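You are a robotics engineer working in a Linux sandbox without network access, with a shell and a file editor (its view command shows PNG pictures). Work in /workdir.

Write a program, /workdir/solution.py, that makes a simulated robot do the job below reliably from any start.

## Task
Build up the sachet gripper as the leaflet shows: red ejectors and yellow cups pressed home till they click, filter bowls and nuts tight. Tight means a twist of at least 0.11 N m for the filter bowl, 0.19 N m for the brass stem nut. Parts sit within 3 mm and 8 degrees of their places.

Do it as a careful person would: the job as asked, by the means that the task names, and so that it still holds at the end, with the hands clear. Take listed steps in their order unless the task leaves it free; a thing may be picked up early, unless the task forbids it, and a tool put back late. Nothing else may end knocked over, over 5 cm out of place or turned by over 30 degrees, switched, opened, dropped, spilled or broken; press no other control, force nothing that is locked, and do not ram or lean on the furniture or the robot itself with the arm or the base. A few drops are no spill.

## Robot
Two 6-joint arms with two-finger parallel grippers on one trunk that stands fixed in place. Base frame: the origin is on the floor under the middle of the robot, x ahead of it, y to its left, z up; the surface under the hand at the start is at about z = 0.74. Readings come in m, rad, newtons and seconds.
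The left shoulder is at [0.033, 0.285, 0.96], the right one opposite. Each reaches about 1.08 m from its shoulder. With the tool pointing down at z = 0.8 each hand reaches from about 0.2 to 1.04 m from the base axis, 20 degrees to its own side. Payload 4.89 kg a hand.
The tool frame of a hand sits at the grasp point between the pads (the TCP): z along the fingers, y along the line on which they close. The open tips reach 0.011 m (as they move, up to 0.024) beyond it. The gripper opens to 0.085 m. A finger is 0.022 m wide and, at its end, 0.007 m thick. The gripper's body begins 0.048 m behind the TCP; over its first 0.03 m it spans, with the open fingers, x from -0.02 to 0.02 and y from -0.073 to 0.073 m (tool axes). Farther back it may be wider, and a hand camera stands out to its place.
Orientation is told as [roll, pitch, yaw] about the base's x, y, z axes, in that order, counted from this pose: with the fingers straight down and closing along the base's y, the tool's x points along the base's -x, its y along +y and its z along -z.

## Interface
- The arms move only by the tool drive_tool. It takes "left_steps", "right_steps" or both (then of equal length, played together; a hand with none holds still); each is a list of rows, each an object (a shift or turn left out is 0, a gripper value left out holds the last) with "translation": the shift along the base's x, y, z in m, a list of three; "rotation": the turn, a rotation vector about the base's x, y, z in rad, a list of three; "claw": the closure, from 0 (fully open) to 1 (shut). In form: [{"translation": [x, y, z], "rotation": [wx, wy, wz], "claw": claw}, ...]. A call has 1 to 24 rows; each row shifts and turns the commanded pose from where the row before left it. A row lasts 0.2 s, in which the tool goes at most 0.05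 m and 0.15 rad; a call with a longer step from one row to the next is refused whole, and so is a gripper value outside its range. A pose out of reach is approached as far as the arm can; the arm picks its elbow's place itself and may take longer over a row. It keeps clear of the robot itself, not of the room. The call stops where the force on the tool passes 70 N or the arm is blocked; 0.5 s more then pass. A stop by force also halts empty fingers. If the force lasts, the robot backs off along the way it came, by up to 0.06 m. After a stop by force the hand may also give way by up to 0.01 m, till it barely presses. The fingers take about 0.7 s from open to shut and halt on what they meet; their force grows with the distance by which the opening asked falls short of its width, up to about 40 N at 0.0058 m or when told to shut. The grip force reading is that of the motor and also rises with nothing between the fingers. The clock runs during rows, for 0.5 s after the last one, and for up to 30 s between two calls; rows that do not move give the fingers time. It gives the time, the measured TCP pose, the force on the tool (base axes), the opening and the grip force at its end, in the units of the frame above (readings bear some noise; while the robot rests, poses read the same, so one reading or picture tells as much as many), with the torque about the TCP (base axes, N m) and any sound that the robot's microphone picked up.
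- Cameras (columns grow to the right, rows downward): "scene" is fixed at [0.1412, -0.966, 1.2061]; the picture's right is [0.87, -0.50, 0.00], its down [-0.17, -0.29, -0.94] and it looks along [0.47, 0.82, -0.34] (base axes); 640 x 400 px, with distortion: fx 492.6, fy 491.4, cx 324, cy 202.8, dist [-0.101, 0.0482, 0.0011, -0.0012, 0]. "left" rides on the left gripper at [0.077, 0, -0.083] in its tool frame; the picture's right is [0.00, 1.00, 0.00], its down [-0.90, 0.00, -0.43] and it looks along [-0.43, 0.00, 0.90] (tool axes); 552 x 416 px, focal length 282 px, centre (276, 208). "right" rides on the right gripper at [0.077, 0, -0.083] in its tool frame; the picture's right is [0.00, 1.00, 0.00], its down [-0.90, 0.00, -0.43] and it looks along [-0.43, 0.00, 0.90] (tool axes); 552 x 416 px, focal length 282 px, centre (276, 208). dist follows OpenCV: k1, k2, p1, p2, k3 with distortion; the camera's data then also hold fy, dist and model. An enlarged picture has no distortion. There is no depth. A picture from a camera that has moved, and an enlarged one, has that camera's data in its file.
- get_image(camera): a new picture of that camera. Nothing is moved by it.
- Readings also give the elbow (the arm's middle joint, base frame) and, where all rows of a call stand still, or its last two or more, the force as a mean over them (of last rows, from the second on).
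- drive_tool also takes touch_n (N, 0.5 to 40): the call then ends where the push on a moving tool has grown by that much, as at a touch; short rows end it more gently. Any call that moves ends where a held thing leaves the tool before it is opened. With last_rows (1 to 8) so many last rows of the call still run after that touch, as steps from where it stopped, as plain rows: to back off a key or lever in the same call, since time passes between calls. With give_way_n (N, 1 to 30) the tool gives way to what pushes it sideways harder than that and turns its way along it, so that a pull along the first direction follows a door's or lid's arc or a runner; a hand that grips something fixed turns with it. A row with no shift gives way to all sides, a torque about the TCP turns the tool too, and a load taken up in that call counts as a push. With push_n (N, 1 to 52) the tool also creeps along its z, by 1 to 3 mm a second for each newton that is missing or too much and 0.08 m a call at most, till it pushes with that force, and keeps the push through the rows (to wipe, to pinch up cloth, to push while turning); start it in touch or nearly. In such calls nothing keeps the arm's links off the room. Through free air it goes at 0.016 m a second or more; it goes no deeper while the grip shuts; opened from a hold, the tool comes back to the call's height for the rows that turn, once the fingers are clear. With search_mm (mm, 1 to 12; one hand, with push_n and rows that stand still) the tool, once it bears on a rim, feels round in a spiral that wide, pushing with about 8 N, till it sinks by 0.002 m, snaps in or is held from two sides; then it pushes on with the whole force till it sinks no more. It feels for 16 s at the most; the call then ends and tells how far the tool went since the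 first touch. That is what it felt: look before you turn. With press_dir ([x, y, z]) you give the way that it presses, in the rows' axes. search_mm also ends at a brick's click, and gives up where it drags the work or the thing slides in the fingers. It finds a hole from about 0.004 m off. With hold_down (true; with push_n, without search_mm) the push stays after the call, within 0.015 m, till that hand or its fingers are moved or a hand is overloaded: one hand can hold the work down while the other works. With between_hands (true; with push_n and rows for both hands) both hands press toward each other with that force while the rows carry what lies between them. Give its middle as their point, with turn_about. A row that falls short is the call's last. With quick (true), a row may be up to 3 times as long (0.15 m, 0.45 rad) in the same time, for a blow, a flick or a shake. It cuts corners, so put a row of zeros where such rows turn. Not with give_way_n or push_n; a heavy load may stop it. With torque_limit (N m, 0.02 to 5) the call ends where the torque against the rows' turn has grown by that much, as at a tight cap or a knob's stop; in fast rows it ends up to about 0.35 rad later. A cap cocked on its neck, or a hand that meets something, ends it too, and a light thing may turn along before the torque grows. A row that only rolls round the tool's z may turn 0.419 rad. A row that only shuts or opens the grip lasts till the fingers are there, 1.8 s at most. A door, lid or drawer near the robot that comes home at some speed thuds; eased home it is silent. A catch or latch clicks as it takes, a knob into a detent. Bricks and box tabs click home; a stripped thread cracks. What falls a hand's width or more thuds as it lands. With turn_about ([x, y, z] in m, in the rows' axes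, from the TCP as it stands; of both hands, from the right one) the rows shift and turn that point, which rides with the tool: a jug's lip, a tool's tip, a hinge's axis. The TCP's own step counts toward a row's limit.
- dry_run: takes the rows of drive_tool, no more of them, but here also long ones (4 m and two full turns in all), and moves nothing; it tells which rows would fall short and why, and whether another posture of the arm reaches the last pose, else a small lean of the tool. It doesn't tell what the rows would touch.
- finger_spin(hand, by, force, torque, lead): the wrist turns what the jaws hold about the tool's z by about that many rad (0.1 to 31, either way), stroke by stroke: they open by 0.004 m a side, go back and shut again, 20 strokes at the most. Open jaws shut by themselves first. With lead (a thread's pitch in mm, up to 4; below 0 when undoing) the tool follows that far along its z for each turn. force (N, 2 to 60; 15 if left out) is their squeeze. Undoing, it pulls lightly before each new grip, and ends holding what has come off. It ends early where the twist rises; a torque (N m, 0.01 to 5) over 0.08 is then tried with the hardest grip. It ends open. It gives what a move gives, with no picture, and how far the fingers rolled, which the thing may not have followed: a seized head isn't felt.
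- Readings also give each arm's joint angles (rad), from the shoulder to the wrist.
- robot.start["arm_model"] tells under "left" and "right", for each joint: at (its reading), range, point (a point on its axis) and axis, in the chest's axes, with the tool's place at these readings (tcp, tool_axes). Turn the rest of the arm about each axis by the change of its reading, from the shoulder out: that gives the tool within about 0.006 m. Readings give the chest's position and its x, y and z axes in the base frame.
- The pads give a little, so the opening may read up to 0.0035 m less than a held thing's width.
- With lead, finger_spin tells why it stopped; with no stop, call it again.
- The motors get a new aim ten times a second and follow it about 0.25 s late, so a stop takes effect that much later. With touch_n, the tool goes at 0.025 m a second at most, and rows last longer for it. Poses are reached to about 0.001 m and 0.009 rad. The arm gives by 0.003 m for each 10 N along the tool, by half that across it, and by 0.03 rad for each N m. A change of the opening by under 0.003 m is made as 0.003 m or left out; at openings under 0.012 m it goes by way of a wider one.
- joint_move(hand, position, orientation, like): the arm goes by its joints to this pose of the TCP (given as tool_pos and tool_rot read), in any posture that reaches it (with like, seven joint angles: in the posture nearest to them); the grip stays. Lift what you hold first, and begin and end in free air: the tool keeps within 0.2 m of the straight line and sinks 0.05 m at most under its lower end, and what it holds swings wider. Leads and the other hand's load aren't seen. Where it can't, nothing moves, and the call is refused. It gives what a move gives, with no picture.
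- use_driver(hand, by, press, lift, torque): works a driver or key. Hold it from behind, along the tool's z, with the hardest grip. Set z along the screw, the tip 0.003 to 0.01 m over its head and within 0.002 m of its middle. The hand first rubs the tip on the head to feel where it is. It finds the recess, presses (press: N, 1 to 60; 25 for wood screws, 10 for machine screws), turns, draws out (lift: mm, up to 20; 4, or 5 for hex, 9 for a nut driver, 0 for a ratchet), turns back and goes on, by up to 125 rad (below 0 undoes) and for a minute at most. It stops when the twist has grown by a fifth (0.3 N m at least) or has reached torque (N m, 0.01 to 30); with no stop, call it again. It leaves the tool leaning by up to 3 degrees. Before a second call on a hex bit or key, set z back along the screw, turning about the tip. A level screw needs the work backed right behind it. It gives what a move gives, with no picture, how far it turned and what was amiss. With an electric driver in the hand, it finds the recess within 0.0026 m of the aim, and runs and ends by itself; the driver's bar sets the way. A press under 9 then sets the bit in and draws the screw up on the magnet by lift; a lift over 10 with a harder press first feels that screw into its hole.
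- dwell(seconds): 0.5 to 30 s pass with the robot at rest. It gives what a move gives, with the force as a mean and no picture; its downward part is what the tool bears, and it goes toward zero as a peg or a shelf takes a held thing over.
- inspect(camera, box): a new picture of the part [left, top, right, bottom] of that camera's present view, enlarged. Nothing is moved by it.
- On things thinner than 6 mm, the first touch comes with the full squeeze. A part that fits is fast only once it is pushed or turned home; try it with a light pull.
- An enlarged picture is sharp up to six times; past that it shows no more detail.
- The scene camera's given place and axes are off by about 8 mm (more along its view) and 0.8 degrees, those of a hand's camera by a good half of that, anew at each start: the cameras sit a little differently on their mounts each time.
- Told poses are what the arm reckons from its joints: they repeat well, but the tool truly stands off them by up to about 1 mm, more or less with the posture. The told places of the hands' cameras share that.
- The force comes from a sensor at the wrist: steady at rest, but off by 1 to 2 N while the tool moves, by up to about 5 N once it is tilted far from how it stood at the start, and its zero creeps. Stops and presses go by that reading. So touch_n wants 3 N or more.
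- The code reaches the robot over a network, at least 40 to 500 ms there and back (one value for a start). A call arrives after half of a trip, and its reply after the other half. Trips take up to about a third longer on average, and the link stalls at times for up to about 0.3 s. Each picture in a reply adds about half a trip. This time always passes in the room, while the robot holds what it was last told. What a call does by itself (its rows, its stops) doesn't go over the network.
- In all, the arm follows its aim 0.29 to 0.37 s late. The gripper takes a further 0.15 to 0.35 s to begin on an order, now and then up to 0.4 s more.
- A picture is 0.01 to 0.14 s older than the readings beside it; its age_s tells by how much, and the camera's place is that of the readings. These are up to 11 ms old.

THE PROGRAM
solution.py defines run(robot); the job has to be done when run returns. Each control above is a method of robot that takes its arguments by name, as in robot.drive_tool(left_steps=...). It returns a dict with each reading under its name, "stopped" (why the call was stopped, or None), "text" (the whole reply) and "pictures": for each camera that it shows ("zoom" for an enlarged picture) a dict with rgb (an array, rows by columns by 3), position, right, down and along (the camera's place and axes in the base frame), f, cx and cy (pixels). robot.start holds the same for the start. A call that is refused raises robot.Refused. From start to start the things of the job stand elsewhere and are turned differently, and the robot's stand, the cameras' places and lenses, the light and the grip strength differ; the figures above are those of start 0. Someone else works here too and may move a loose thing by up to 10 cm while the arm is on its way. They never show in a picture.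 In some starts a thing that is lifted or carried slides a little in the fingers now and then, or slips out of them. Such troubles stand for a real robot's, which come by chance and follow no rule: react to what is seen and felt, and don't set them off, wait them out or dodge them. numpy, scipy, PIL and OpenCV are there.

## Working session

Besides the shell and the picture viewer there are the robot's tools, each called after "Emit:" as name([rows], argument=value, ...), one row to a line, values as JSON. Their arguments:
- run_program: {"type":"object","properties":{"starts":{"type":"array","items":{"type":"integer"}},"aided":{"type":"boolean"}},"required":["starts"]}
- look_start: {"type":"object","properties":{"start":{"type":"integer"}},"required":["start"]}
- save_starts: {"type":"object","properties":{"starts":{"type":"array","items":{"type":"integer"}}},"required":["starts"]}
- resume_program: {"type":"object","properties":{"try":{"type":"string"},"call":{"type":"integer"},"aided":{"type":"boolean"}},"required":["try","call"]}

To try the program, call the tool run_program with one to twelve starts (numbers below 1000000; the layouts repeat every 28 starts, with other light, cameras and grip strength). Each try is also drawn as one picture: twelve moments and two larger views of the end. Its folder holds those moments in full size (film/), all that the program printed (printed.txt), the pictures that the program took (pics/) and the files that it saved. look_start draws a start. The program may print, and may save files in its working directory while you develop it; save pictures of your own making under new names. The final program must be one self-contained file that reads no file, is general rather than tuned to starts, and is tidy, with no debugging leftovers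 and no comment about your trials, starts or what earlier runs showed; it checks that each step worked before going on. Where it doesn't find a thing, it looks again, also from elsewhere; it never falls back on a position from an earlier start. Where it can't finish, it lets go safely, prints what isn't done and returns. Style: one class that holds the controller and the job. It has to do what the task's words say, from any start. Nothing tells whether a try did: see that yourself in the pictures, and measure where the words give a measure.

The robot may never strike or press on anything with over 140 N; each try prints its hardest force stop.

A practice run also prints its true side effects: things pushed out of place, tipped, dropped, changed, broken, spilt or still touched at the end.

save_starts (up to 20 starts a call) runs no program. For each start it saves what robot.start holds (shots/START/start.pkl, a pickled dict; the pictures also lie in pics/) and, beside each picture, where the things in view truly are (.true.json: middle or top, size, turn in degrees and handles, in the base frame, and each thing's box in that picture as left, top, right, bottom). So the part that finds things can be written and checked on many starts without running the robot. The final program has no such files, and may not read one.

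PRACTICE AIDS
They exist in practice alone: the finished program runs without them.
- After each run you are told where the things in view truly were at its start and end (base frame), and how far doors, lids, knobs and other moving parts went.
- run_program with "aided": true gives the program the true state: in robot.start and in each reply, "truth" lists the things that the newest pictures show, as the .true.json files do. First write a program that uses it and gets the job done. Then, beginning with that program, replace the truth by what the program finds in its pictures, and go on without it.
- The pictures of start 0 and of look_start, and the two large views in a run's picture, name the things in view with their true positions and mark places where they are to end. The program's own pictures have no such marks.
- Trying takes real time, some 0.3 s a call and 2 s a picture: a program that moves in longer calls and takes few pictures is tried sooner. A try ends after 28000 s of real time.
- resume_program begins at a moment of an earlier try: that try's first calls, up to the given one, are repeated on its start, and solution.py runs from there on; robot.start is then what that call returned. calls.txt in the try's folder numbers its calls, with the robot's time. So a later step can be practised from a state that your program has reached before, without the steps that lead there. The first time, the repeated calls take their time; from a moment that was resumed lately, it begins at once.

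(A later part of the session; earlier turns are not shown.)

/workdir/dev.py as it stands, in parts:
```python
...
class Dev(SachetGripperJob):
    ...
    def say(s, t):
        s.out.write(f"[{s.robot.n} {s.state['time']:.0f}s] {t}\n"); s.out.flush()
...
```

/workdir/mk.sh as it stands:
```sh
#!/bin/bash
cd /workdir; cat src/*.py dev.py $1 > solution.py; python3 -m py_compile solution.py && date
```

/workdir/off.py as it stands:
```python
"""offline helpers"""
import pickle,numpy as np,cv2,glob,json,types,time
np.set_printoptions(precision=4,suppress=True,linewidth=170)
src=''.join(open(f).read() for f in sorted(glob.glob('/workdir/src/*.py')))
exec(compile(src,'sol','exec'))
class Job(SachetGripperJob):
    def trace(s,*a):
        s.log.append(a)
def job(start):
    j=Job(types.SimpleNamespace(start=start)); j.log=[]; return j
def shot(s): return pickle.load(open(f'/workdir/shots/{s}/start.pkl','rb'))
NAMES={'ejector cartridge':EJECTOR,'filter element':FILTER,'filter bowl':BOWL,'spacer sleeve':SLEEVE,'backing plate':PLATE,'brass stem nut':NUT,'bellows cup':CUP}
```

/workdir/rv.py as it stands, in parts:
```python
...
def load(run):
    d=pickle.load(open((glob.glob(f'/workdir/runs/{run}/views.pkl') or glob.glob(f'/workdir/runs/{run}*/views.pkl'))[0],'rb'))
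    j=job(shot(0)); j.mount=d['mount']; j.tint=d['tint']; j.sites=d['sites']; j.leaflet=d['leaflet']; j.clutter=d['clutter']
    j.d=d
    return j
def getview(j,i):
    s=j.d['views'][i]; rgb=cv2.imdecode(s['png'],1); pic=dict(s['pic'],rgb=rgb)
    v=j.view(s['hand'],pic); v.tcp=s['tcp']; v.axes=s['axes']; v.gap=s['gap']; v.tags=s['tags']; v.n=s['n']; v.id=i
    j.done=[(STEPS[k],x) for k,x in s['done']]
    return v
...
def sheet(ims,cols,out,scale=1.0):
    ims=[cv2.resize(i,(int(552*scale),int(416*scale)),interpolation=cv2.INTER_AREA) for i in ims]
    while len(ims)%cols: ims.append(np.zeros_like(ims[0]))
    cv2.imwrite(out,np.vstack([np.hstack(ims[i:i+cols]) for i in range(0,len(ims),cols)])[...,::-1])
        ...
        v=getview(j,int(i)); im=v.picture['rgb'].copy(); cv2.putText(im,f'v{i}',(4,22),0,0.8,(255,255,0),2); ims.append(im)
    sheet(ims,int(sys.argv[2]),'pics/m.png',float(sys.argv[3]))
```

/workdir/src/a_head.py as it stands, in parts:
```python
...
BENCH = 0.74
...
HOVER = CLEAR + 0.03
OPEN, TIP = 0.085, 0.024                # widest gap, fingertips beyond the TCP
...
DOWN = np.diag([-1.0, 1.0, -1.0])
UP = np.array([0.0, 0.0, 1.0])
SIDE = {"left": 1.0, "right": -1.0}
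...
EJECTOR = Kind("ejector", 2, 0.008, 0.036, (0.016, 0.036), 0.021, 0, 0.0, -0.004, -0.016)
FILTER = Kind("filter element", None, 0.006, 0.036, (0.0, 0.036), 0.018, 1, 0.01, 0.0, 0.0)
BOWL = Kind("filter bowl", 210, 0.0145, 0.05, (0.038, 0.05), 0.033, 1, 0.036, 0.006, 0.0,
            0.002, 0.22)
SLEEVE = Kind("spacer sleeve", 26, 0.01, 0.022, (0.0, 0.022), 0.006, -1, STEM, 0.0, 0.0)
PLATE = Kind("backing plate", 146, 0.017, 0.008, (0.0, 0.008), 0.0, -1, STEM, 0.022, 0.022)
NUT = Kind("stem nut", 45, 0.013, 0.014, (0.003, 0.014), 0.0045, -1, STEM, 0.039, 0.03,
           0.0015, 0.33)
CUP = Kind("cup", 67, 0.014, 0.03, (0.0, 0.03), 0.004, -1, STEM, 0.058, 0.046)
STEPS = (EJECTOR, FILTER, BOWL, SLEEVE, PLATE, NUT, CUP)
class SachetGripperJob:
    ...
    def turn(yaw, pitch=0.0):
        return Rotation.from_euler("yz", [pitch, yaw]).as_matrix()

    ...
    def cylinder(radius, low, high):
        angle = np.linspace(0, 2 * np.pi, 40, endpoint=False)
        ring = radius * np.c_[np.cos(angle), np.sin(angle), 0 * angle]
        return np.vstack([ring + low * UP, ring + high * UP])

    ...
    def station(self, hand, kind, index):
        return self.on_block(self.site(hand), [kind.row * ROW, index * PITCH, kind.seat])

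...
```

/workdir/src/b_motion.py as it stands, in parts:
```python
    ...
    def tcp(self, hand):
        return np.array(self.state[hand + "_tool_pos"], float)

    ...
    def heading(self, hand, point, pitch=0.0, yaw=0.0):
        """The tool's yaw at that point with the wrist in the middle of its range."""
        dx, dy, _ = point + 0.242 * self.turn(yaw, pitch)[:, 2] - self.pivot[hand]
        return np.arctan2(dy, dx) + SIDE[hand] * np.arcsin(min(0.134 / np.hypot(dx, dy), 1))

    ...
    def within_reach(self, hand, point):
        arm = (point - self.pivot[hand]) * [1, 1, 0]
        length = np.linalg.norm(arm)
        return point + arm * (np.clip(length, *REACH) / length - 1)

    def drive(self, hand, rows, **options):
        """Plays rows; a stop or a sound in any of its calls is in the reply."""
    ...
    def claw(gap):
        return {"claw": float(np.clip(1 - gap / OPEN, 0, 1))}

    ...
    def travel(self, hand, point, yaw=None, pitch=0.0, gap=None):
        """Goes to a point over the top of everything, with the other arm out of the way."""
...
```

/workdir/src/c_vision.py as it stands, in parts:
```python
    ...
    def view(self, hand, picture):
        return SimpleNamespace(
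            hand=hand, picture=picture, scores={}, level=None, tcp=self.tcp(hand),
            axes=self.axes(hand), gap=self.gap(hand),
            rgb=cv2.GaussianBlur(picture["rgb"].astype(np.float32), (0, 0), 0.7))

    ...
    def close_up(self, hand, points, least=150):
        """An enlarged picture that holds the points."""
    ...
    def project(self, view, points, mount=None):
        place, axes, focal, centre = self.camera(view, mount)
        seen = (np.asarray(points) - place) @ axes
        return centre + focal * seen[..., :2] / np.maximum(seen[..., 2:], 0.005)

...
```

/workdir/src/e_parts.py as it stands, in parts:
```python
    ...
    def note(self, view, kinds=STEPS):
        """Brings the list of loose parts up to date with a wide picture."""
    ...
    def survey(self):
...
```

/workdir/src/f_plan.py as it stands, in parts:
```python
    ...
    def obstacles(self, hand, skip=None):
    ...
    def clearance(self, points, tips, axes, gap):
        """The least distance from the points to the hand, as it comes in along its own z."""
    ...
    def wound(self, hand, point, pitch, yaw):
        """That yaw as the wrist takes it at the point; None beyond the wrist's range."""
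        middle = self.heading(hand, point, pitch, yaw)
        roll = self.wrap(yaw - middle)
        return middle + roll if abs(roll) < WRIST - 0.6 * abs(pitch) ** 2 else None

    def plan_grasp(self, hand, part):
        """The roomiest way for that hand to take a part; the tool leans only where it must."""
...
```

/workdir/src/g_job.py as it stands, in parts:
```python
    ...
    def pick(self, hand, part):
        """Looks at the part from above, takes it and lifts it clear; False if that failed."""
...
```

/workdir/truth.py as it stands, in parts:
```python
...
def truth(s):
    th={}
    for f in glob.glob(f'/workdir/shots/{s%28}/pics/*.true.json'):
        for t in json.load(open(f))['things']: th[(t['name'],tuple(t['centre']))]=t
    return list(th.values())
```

```bash
cd /workdir && cat > t7.py <<'EOF'
from rv import *
ims=[]
for s in (29,30,35,37):
    j=load(f'012_start{s}'); n=len(j.d['views'])
    for i in (n-5,n-3,n-1):
        v=getview(j,i); im=v.picture['rgb'].copy(); cv2.putText(im,f'{s} v{i}',(4,22),0,0.8,(255,255,0),2); ims.append(im)
sheet(ims,3,'pics/m.png',0.9)
EOF
python3 t7.py; sed -n '/^\[4[5-9][0-9] /p' runs/012_start32/log.txt | cut -c1-300 | head -30; sed -n '/^\[10[3-9] /p' runs/012_start35/log.txt | cut -c1-200;  sed -n '/^\[4\(49\|5[0-3]\) /p' runs/012_start37/log.txt | cut -c1-200
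```

```text
[450 838s]   . l n=1  p=[0.7335, -0.1118, 0.9252] r=[0.002, -0.002, -1.22] F=[-0.8, 0.0, -0.9] Mz=-0.02 g=0.0348/0.0 
[451 839s]   . l n=1  p=[0.7329, -0.1108, 0.9251] r=[-0.005, 0.004, -1.22] F=[-0.8, 0.0, 0.2] Mz=-0.01 g=0.0853/0.1 
[452 841s] grasp left {kind=stem nut foot=[ 0.7335 -0.1123  0.74  ] quality=1.0 shown=1 cover=0.886 spill=0.0 sure=1.0} {cost=16.1855 room=-0.0047 yaw=-1.2217 pitch=0.0 gap=0.035}
[453 841s]   . l n=3  p=[0.734, -0.1122, 0.7901] r=[0.003, 0.0, -1.22] F=[-0.2, 0.2, 0.0] Mz=0.01 g=0.0351/0.0 
[454 844s] look v107 {kind=stem nut foot=[ 0.7335 -0.111   0.74  ] quality=1.0 shown=1 cover=0.8777 spill=0.0} [-0.0001  0.0012  0.    ]
[455 844s]   . l n=3 {'touch_n': 6} p=[0.7335, -0.1116, 0.7722] r=[0.002, 0.0, -1.22] F=[-0.5, 0.0, 0.8] Mz=-0.01 g=0.0351/0.3 stopped in row 3 (left hand): the force on the tool changed by as much as was asked; the commanded pose now lies on the row's line, as far along as the tool got
[456 846s]   . l n=3  p=[0.7335, -0.1118, 0.9088] r=[-0.002, 0.002, -1.22] F=[-0.5, -0.2, -1.1] Mz=-0.01 g=0.0351/0.0 
[457 848s]   . l n=1  p=[0.7331, -0.1122, 0.9254] r=[-0.002, 0.002, -1.22] F=[-0.5, -0.6, -0.1] Mz=-0.01 g=0.0351/0.0 
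[458 849s]   . l n=1  p=[0.7337, -0.111, 0.9248] r=[0.002, -0.007, -1.228] F=[-0.7, -0.1, -0.2] Mz=-0.02 g=0.0853/0.0 
[459 851s] grasp left {kind=stem nut foot=[ 0.7339 -0.1122  0.74  ] quality=1.0 shown=1 cover=0.8709 spill=0.0 sure=1.0} {cost=16.263 room=-0.0047 yaw=-1.2217 pitch=0.0 gap=0.035}
[460 851s]   . l n=3  p=[0.7344, -0.1117, 0.7897] r=[-0.002, -0.003, -1.218] F=[-0.3, -0.9, -0.1] Mz=-0.02 g=0.0356/0.2 
[461 854s] look v109 {kind=stem nut foot=[ 0.7335 -0.1108  0.74  ] quality=1.0 shown=1 cover=0.8797 spill=0.0} [-0.0005  0.0015  0.    ]
[462 854s]   . l n=3 {'touch_n': 6} p=[0.7337, -0.1119, 0.772] r=[0.002, 0.005, -1.218] F=[-0.1, -0.4, 1.1] Mz=-0.01 g=0.0356/0.2 stopped in row 3 (left hand): the force on the tool changed by as much as was asked; the commanded pose now lies on the row's line, as far along as the tool got
[463 856s]   . l n=3  p=[0.7336, -0.1119, 0.9095] r=[0.004, 0.004, -1.218] F=[-0.3, -0.1, -1.0] Mz=-0.01 g=0.0356/0.0 
[464 858s]   . l n=1  p=[0.7337, -0.1118, 0.9251] r=[-0.002, -0.004, -1.218] F=[-0.2, -0.6, -0.9] Mz=-0.01 g=0.0356/0.0 
[465 859s]   . l n=1  p=[0.7334, -0.1108, 0.9249] r=[-0.002, -0.004, -1.227] F=[-0.4, -0.1, -0.8] Mz=0.01 g=0.0853/0.1 
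[466 861s] grasp left {kind=stem nut foot=[ 0.7338 -0.1125  0.74  ] quality=1.0 shown=1 cover=0.8763 spill=0.0 sure=1.0} {cost=16.6557 room=-0.0049 yaw=-1.2217 pitch=0.0 gap=0.035}
[467 861s]   . l n=3  p=[0.7339, -0.112, 0.7892] r=[-0.005, 0.004, -1.22] F=[0.2, 0.2, -0.2] Mz=-0.01 g=0.0351/0.1 
[468 863s] look v111 {kind=stem nut foot=[ 0.7332 -0.1109  0.74  ] quality=1.0 shown=1 cover=0.8777 spill=0.0} [-0.0006  0.0017  0.    ]
[469 863s]   . l n=3 {'touch_n': 6} p=[0.7333, -0.1115, 0.7723] r=[0.002, -0.004, -1.22] F=[0.0, 0.4, 0.8] Mz=-0.03 g=0.0351/0.5 stopped in row 3 (left hand): the force on the tool changed by as much as was asked; the commanded pose now lies on the row's line, as far along as the tool got
[470 866s]   . l n=3  p=[0.7336, -0.1117, 0.9089] r=[0.005, 0.007, -1.22] F=[-0.3, -0.3, -0.2] Mz=0.0 g=0.0351/0.1 
[471 867s]   . l n=1  p=[0.7335, -0.1118, 0.9247] r=[-0.002, 0.0, -1.22] F=[0.0, 0.5, -0.5] Mz=-0.01 g=0.0351/0.0 
[472 869s]   . l n=1  p=[0.7335, -0.1111, 0.9258] r=[-0.002, 0.0, -1.225] F=[-0.3, -0.1, 0.0] Mz=0.0 g=0.0853/0.0 
[473 871s] grasp left {kind=stem nut foot=[ 0.7336 -0.1118  0.74  ] quality=1.0 shown=1 cover=0.8702 spill=0.0 sure=1.0} {cost=15.895 room=-0.0045 yaw=-1.2217 pitch=0.0 gap=0.035}
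[474 871s]   . l n=3  p=[0.7334, -0.1119, 0.7896] r=[0.002, 0.0, -1.225] F=[-0.4, 0.2, -0.1] Mz=0.01 g=0.0351/0.1 
[475 874s] look v113 {kind=stem nut foot=[ 0.7335 -0.1109  0.74  ] quality=1.0 shown=1 cover=0.8764 spill=0.0} [-0.      0.0009  0.    ]
[476 874s]   . l n=3 {'touch_n': 6} p=[0.7337, -0.1113, 0.7721] r=[-0.002, 0.0, -1.216] F=[-0.4, -0.4, 0.7] Mz=-0.01 g=0.0351/0.3 stopped in row 3 (left hand): the force on the tool changed by as much as was asked; the commanded pose now lies on the row's line, as far along as the tool got
[477 876s]   . l n=3  p=[0.7339, -0.1117, 0.9089] r=[0.002, -0.002, -1.217] F=[0.2, -0.3, -0.7] Mz=-0.01 g=0.0351/0.2 
[478 878s]   . l n=1  p=[0.7338, -0.1119, 0.9253] r=[0.002, 0.0, -1.217] F=[-0.2, -0.5, -0.8] Mz=-0.02 g=0.0351/0.1 
[479 879s]   . l n=1  p=[0.7333, -0.1108, 0.9246] r=[0.0, 0.0, -1.225] F=[-0.6, -0.1, 0.3] Mz=-0.02 g=0.0853/0.0 
[103 130s] look v32 {kind=ejector foot=[ 0.7062 -0.1148  0.74  ] quality=1.0 shown=1 cover=0.8563 spill=0.0} [-0.0002  0.0005  0.    ]
[104 130s]   . l n=3 {'touch_n': 6} p=[0.7061, -0.1146, 0.7852] r=[-0.007, -0.002, 0.0] F=[0.2, -0.2, 0.4] Mz=0.0 g=0.034/0.1 
[105 132s]   . l n=1  p=[0.7061, -0.1146, 0.7851] r=[-0.007, -0.002, 0.0] F=[0.3, -0.2, 0.4] Mz=0.0 g=0.016/33.1 
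[106 134s] in hand v33 {kind=ejector pitch=0.0 foot=[-0.      0.      0.0451]} [-0.0008 -0.     -0.1152  0.0002] 0.913
[107 134s]   . l n=5  p=[0.7064, -0.1146, 0.9301] r=[0.0, 0.004, 0.0] F=[0.8, 0.3, -0.9] Mz=-0.01 g=0.016/33.7 
[108 136s]   . l n=4  p=[0.5276, -0.1499, 0.9299] r=[0.0, 0.002, 0.0] F=[0.6, 0.0, -0.2] Mz=0.0 g=0.0/26.3 stopped in row 4 (left hand): the held thing left the tool; the commanded pose is now the mea
[109 137s]   . l n=1  p=[0.5277, -0.1497, 0.9452] r=[0.0, 0.004, 0.0] F=[0.3, 0.0, -0.7] Mz=-0.01 g=0.0/26.8 
[449 882s]   . r n=1  p=[0.4362, -0.2659, 0.768] r=[-0.004, 0.0, 0.178] F=[0.0, 0.3, -1.0] Mz=0.0 g=0.0285/31.1 
[450 884s] in hand v103 {kind=cup pitch=0.0 foot=[-0.0004  0.      0.028 ]} [ 0.0006 -0.      0.0384  0.0001] 0.84
[451 884s]   . r n=5  p=[0.436, -0.2662, 0.9121] r=[-0.004, 0.0, 0.178] F=[-0.9, 0.4, -1.4] Mz=-0.01 g=0.0285/30.2 
[452 887s]   . r n=3  p=[0.5358, -0.1643, 0.9132] r=[0.003, 0.002, 0.26] F=[-0.5, 0.2, -0.8] Mz=0.01 g=0.0/25.2 heard: thud; stopped in row 3 (right hand): the held thing left the tool; the commanded 
[453 888s]   . r n=1  p=[0.5357, -0.1647, 0.9451] r=[0.005, 0.002, 0.26] F=[-0.1, 0.3, -0.5] Mz=0.0 g=0.0/25.1 
```

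View /workdir/pics/m.png

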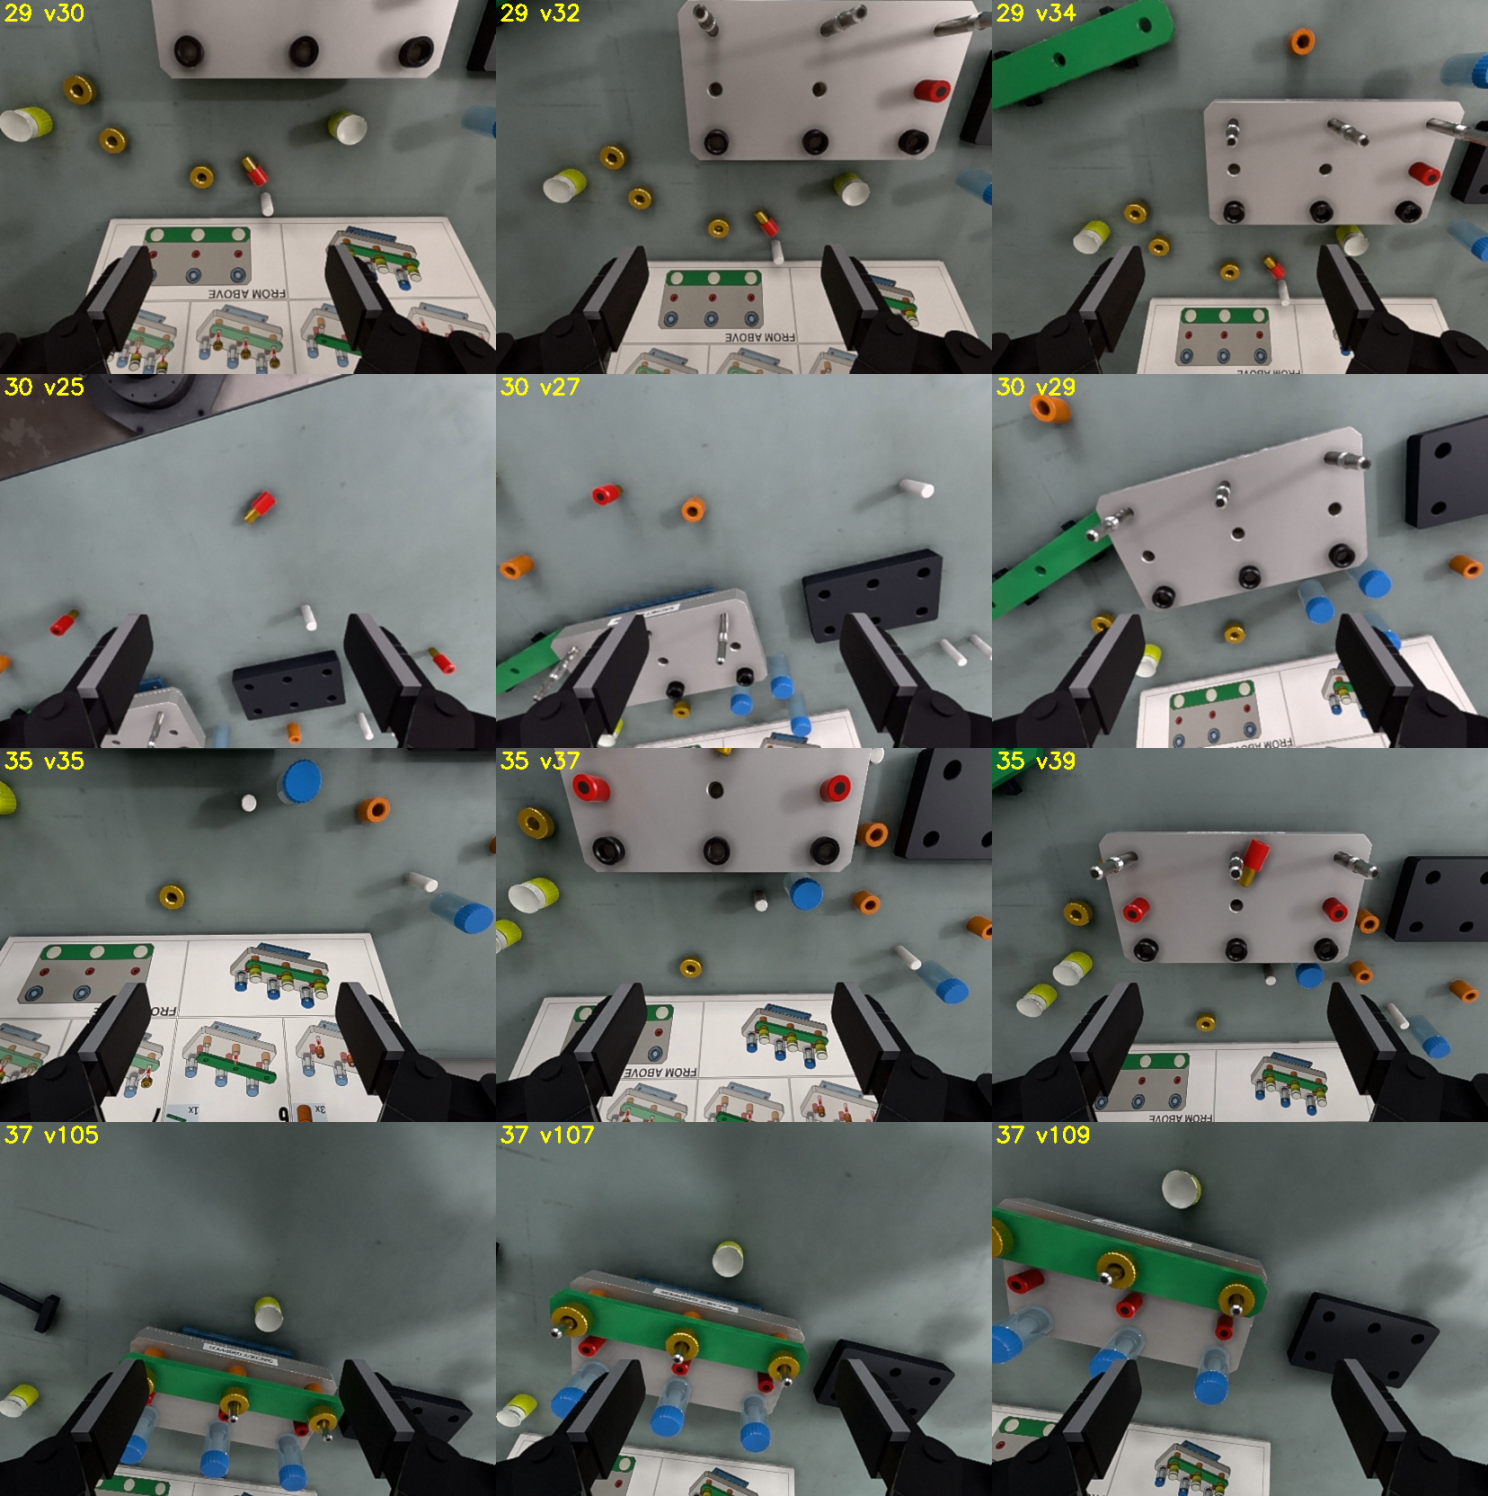

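```bash
cd /workdir && grep -E 'loose|leaflet|grasp.*nut' runs/012_start32/log.txt | cut -c1-900 | head -8; cat > t8.py <<'EOF'
from rv import *
j=load('012_start32'); v=getview(j,106); j.note(v)
print([(p.kind.name,p.foot.round(3),round(p.sure,2)) for p in j.loose])
p=[p for p in j.loose if p.kind is NUT][0]
pts=j.obstacles('left',p); pts=pts[np.linalg.norm(pts[:,:2]-p.foot[:2],axis=1)<0.19]
for h in SIDE: print(h,j.plan_grasp(h,p))
for yaw in np.arange(12)*np.pi/6:
    ax=j.turn(yaw)@DOWN; tips=p.foot+0.0045*UP
    c=[j.clearance(q[None],tips,ax,0.035) for q in pts]; k=np.argmin(c)
    print(round(yaw,2),round(c[k],4),pts[k].round(3),j.wound('left',tips,0,yaw),j.wound('right',tips,0,yaw))
im=v.picture['rgb'].copy()
for q in j.project(v,np.c_[j.clutter,np.full(len(j.clutter),BENCH+0.012)]): cv2.circle(im,tuple(q.astype(int).tolist()),1,(255,0,255),-1)
sheet([v.picture['rgb'],im,getview(j,107).picture['rgb']],3,'pics/m.png')
EOF
python3 t8.py
```

```text
[59 76s] loose filter bo [ 0.48  -0.075] 1.00; filter bo [0.528 0.209] 1.00; filter bo [ 0.711 -0.026] 1.00; ejector [ 0.525 -0.009] 1.00; ejector [ 0.54  -0.131] 1.00; ejector [0.697 0.361] 1.00; spacer sl [0.442 0.202] 1.00; spacer sl [0.554 0.322] 1.00; spacer sl [0.744 0.139] 1.00; cup [ 0.453 -0.15 ] 0.96; stem nut [ 0.665 -0.29 ] 1.00; stem nut [ 0.735 -0.111] 0.92; filter el [ 0.377 -0.013] 0.81; filter el [ 0.461 -0.022] 0.62; filter el [ 0.788 -0.135] 0.81; backing p [ 0.557 -0.349] 0.82; cup [ 0.656 -0.357] 0.88; cup [ 0.737 -0.361] 1.00; stem nut [ 0.493 -0.355] 1.00; filter el [0.276 0.198] 0.46; filter el [ 0.276 -0.293] 0.48
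[59 76s] leaflet [ 0.8596 -0.305   0.8596  0.145 ] clutter 8716
[336 576s] grasp right {kind=stem nut foot=[ 0.4918 -0.3531  0.74  ] quality=1.0 shown=1 cover=0.8685 spill=0.0 sure=1.0} {cost=1.0159 room=0.0052 yaw=1.5708 pitch=0.0 gap=0.044}
[376 680s] grasp right {kind=stem nut foot=[ 0.6649 -0.2893  0.74  ] quality=1.0 shown=1 cover=0.8878 spill=0.0 sure=1.0} {cost=17.302 room=-0.0057 yaw=1.5708 pitch=0.0 gap=0.044}
[416 785s] grasp right {kind=stem nut foot=[ 0.7348 -0.1126  0.74  ] quality=1.0 shown=1 cover=0.8498 spill=0.0 sure=1.0} {cost=17.2848 room=-0.0053 yaw=-1.2217 pitch=0.0 gap=0.035}
[423 795s] grasp right {kind=stem nut foot=[ 0.7343 -0.112   0.74  ] quality=1.0 shown=1 cover=0.8495 spill=0.0 sure=1.0} {cost=16.1492 room=-0.0046 yaw=-1.2217 pitch=0.0 gap=0.035}
[430 805s] grasp right {kind=stem nut foot=[ 0.7345 -0.1121  0.74  ] quality=1.0 shown=1 cover=0.8425 spill=0.0 sure=1.0} {cost=16.3169 room=-0.0047 yaw=-1.2217 pitch=0.0 gap=0.035}
[438 821s] grasp left {kind=stem nut foot=[ 0.7336 -0.1123  0.74  ] quality=1.0 shown=1 cover=0.8578 spill=0.0 sure=1.0} {cost=16.1306 room=-0.0046 yaw=-1.2217 pitch=0.0 gap=0.035}
[('cup', array([ 0.735, -0.361,  0.74 ]), np.float64(0.91)), ('stem nut', array([ 0.734, -0.112,  0.74 ]), np.float64(1.0))]
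left namespace(cost=np.float64(16.380767908671086), room=np.float64(-0.004665429295279806), yaw=np.float64(-1.2217304763960302), pitch=0.0, gap=0.034999999999999996, along=array([ 0.,  0., -1.]), offset=array([0.    , 0.    , 0.0285]), start=array([ 0.7335, -0.1122,  0.909 ]))
right namespace(cost=np.float64(16.329334848569303), room=np.float64(-0.0046338031982484235), yaw=np.float64(-1.2217304763960297), pitch=0.0, gap=0.034999999999999996, along=array([ 0.,  0., -1.]), offset=array([0.    , 0.    , 0.0285]), start=array([ 0.7335, -0.1122,  0.909 ]))
0.0 -0.0135 [ 0.657 -0.108  0.845] 0.0 -1.1102230246251565e-16
0.52 -0.0061 [ 0.74  -0.132  0.754] 0.5235987755982991 0.5235987755982986
1.05 -0.0135 [ 0.684 -0.186  0.845] 1.0471975511965974 1.0471975511965979
1.57 -0.0179 [ 0.678 -0.112  0.845] 1.5707963267948966 1.5707963267948961
2.09 -0.0076 [ 0.72  -0.124  0.754] 2.0943951023931957 2.0943951023931953
2.62 -0.0061 [ 0.72  -0.128  0.754] None 2.6179938779914944
3.14 -0.0067 [ 0.732 -0.132  0.754] -3.141592653589793 None
3.67 -0.0061 [ 0.74  -0.132  0.754] -2.617993877991494 None
4.19 -0.0125 [ 0.679 -0.09   0.845] -2.0943951023931957 -2.0943951023931953
4.71 -0.0179 [ 0.678 -0.112  0.845] -1.5707963267948974 -1.5707963267948961
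5.24 -0.0076 [ 0.72  -0.124  0.754] -1.0471975511965974 -1.047197551196597
5.76 -0.0128 [ 0.677 -0.088  0.845] -0.5235987755982991 -0.5235987755982988
```

View /workdir/pics/m.png

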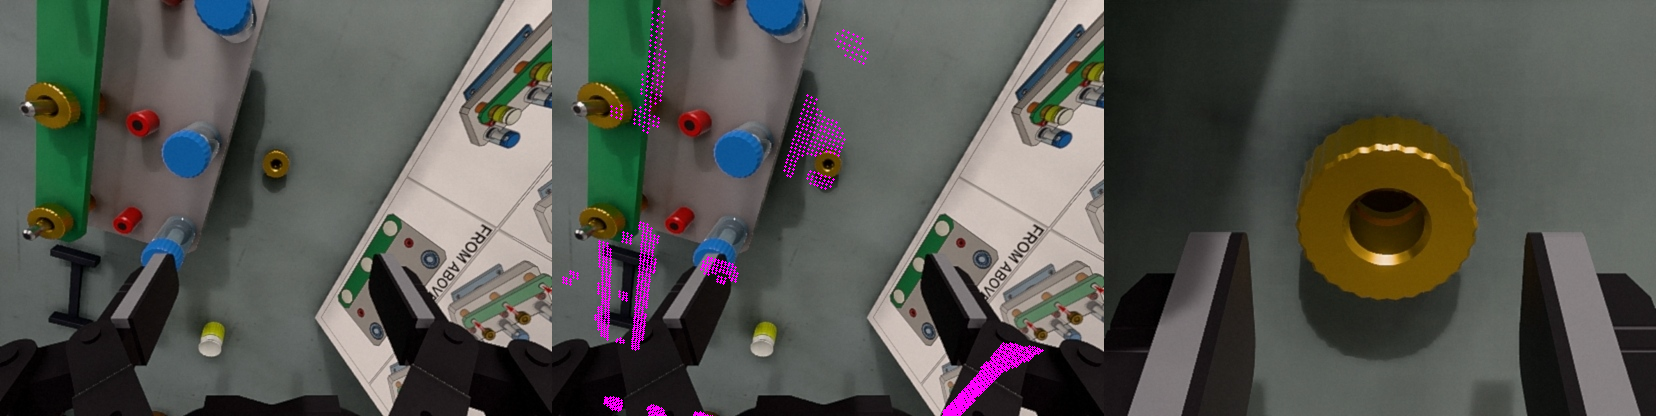

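```bash
cd /workdir && cat truth.py && python3 -c "
from truth import truth
print(truth(0)[0]); print(truth(0)[6])" && cat > x_drop.py <<'EOF'
NM={'ejector cartridge':EJECTOR,'filter element':FILTER,'filter bowl':BOWL,'spacer sleeve':SLEEVE,'backing plate':PLATE,'brass stem nut':NUT,'bellows cup':CUP}
def things(r):
    t=r.get('truth') or []
    if isinstance(t,dict): t=t.get('things',t)
    return [x for x in t if x['name'] in NM]
def TEST(j):
    j.survey(); j.clutter=j.clutter[:0]
    rng=np.random.default_rng(int(abs(j.robot.start['left_tool_pos'][0])*1e6))
    raw=j.robot.r; rec=[]
    for kind in (EJECTOR,FILTER,BOWL,SLEEVE,NUT,CUP,PLATE):
        r=raw.get_image(camera='scene'); before=things(r)
        ps=[p for p in j.loose if p.kind is kind and any(NM[t['name']] is kind and np.linalg.norm(p.foot[:2]-t['centre'][:2])<0.008 for t in before)]
        if not ps: continue
        part=ps[rng.integers(len(ps))]; hand='left' if part.foot[1]>-0.05 else 'right'
        if not j.pick(hand,part): continue
        a=j.tcp(hand); b=j.station(hand,kind,0 if kind is PLATE else rng.integers(-1,2)); b[2]=a[2]
        n=int(np.ceil(np.linalg.norm(b-a)/0.048)); rows=[{'translation':((b-a)/n).tolist()} for _ in range(n)]+[{} for _ in range(5)]
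        k=int(rng.integers(0,n+1)) if rng.random()<0.6 else max(n-int(rng.integers(2,5)),0)
        rows[k]=dict(rows[k],**j.claw(2*kind.radius+0.012))
        j.drive(hand,rows); j.load=None; raw.dwell(seconds=2)
        first=len(j.saved); seen=[]
        for p in (a,b):
            j.travel(hand,j.within_reach(hand,np.r_[p[:2],1.0]),gap=OPEN)
            r=raw.get_image(camera=hand); j.view(hand,r['pictures'][hand]); seen+=things(r)
        seen+=things(raw.get_image(camera='scene'))
        new=[t for t in seen if NM[t['name']] is kind and not any(NM[o['name']] is kind and np.linalg.norm(np.array(o['centre'])-t['centre'])<0.001 for o in before)
             and not any(p.kind is kind and np.linalg.norm(p.foot[:2]-t['centre'][:2])<0.006 for p in j.loose)]
        j.say(f"DROP {kind.name} from {a[:2]} to {b[:2]} row {k}/{n} -> {[np.round(t['centre'],4) for t in new[:1]]}")
        if not new or new[0]['centre'][2]<0.7: continue
        c=np.array(new[0]['centre']); over=j.within_reach(hand,np.r_[c[:2],HOVER+0.02])
        for roll in (-2.0,0.0,2.0):
            j.travel(hand,over,j.heading(hand,over)+roll,gap=OPEN)
            j.close_up(hand,j.cylinder(0.13 if kind is PLATE else 0.05,-0.02,0.04)+c)
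        rec.append(dict(kind=STEPS.index(kind),first=first,truth=new[0],hand=hand,all=seen,loose=[(STEPS.index(p.kind),p.foot,p.axes) for p in j.loose]))
    pickle.dump(rec,open('drops.pkl','wb'))
EOF
./mk.sh x_drop.py
```

```text
import json,glob
def truth(s):
    th={}
    for f in glob.glob(f'/workdir/shots/{s%28}/pics/*.true.json'):
        for t in json.load(open(f))['things']: th[(t['name'],tuple(t['centre']))]=t
    return list(th.values())
{'name': 'filter element', 'centre': [0.716, 0.156, 0.758], 'size': [0.012, 0.012, 0.036], 'yaw': -35.0, 'tilt': 0, 'foot_top_z': [0.74, 0.776], 'box': [255, 229, 262, 244]}
{'name': 'backing plate', 'centre': [0.58, -0.355, 0.756], 'size': [0.216, 0.034, 0.008], 'yaw': -100.0, 'tilt': 0, 'foot_top_z': [0.752, 0.76]}
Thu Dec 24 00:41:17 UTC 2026
```

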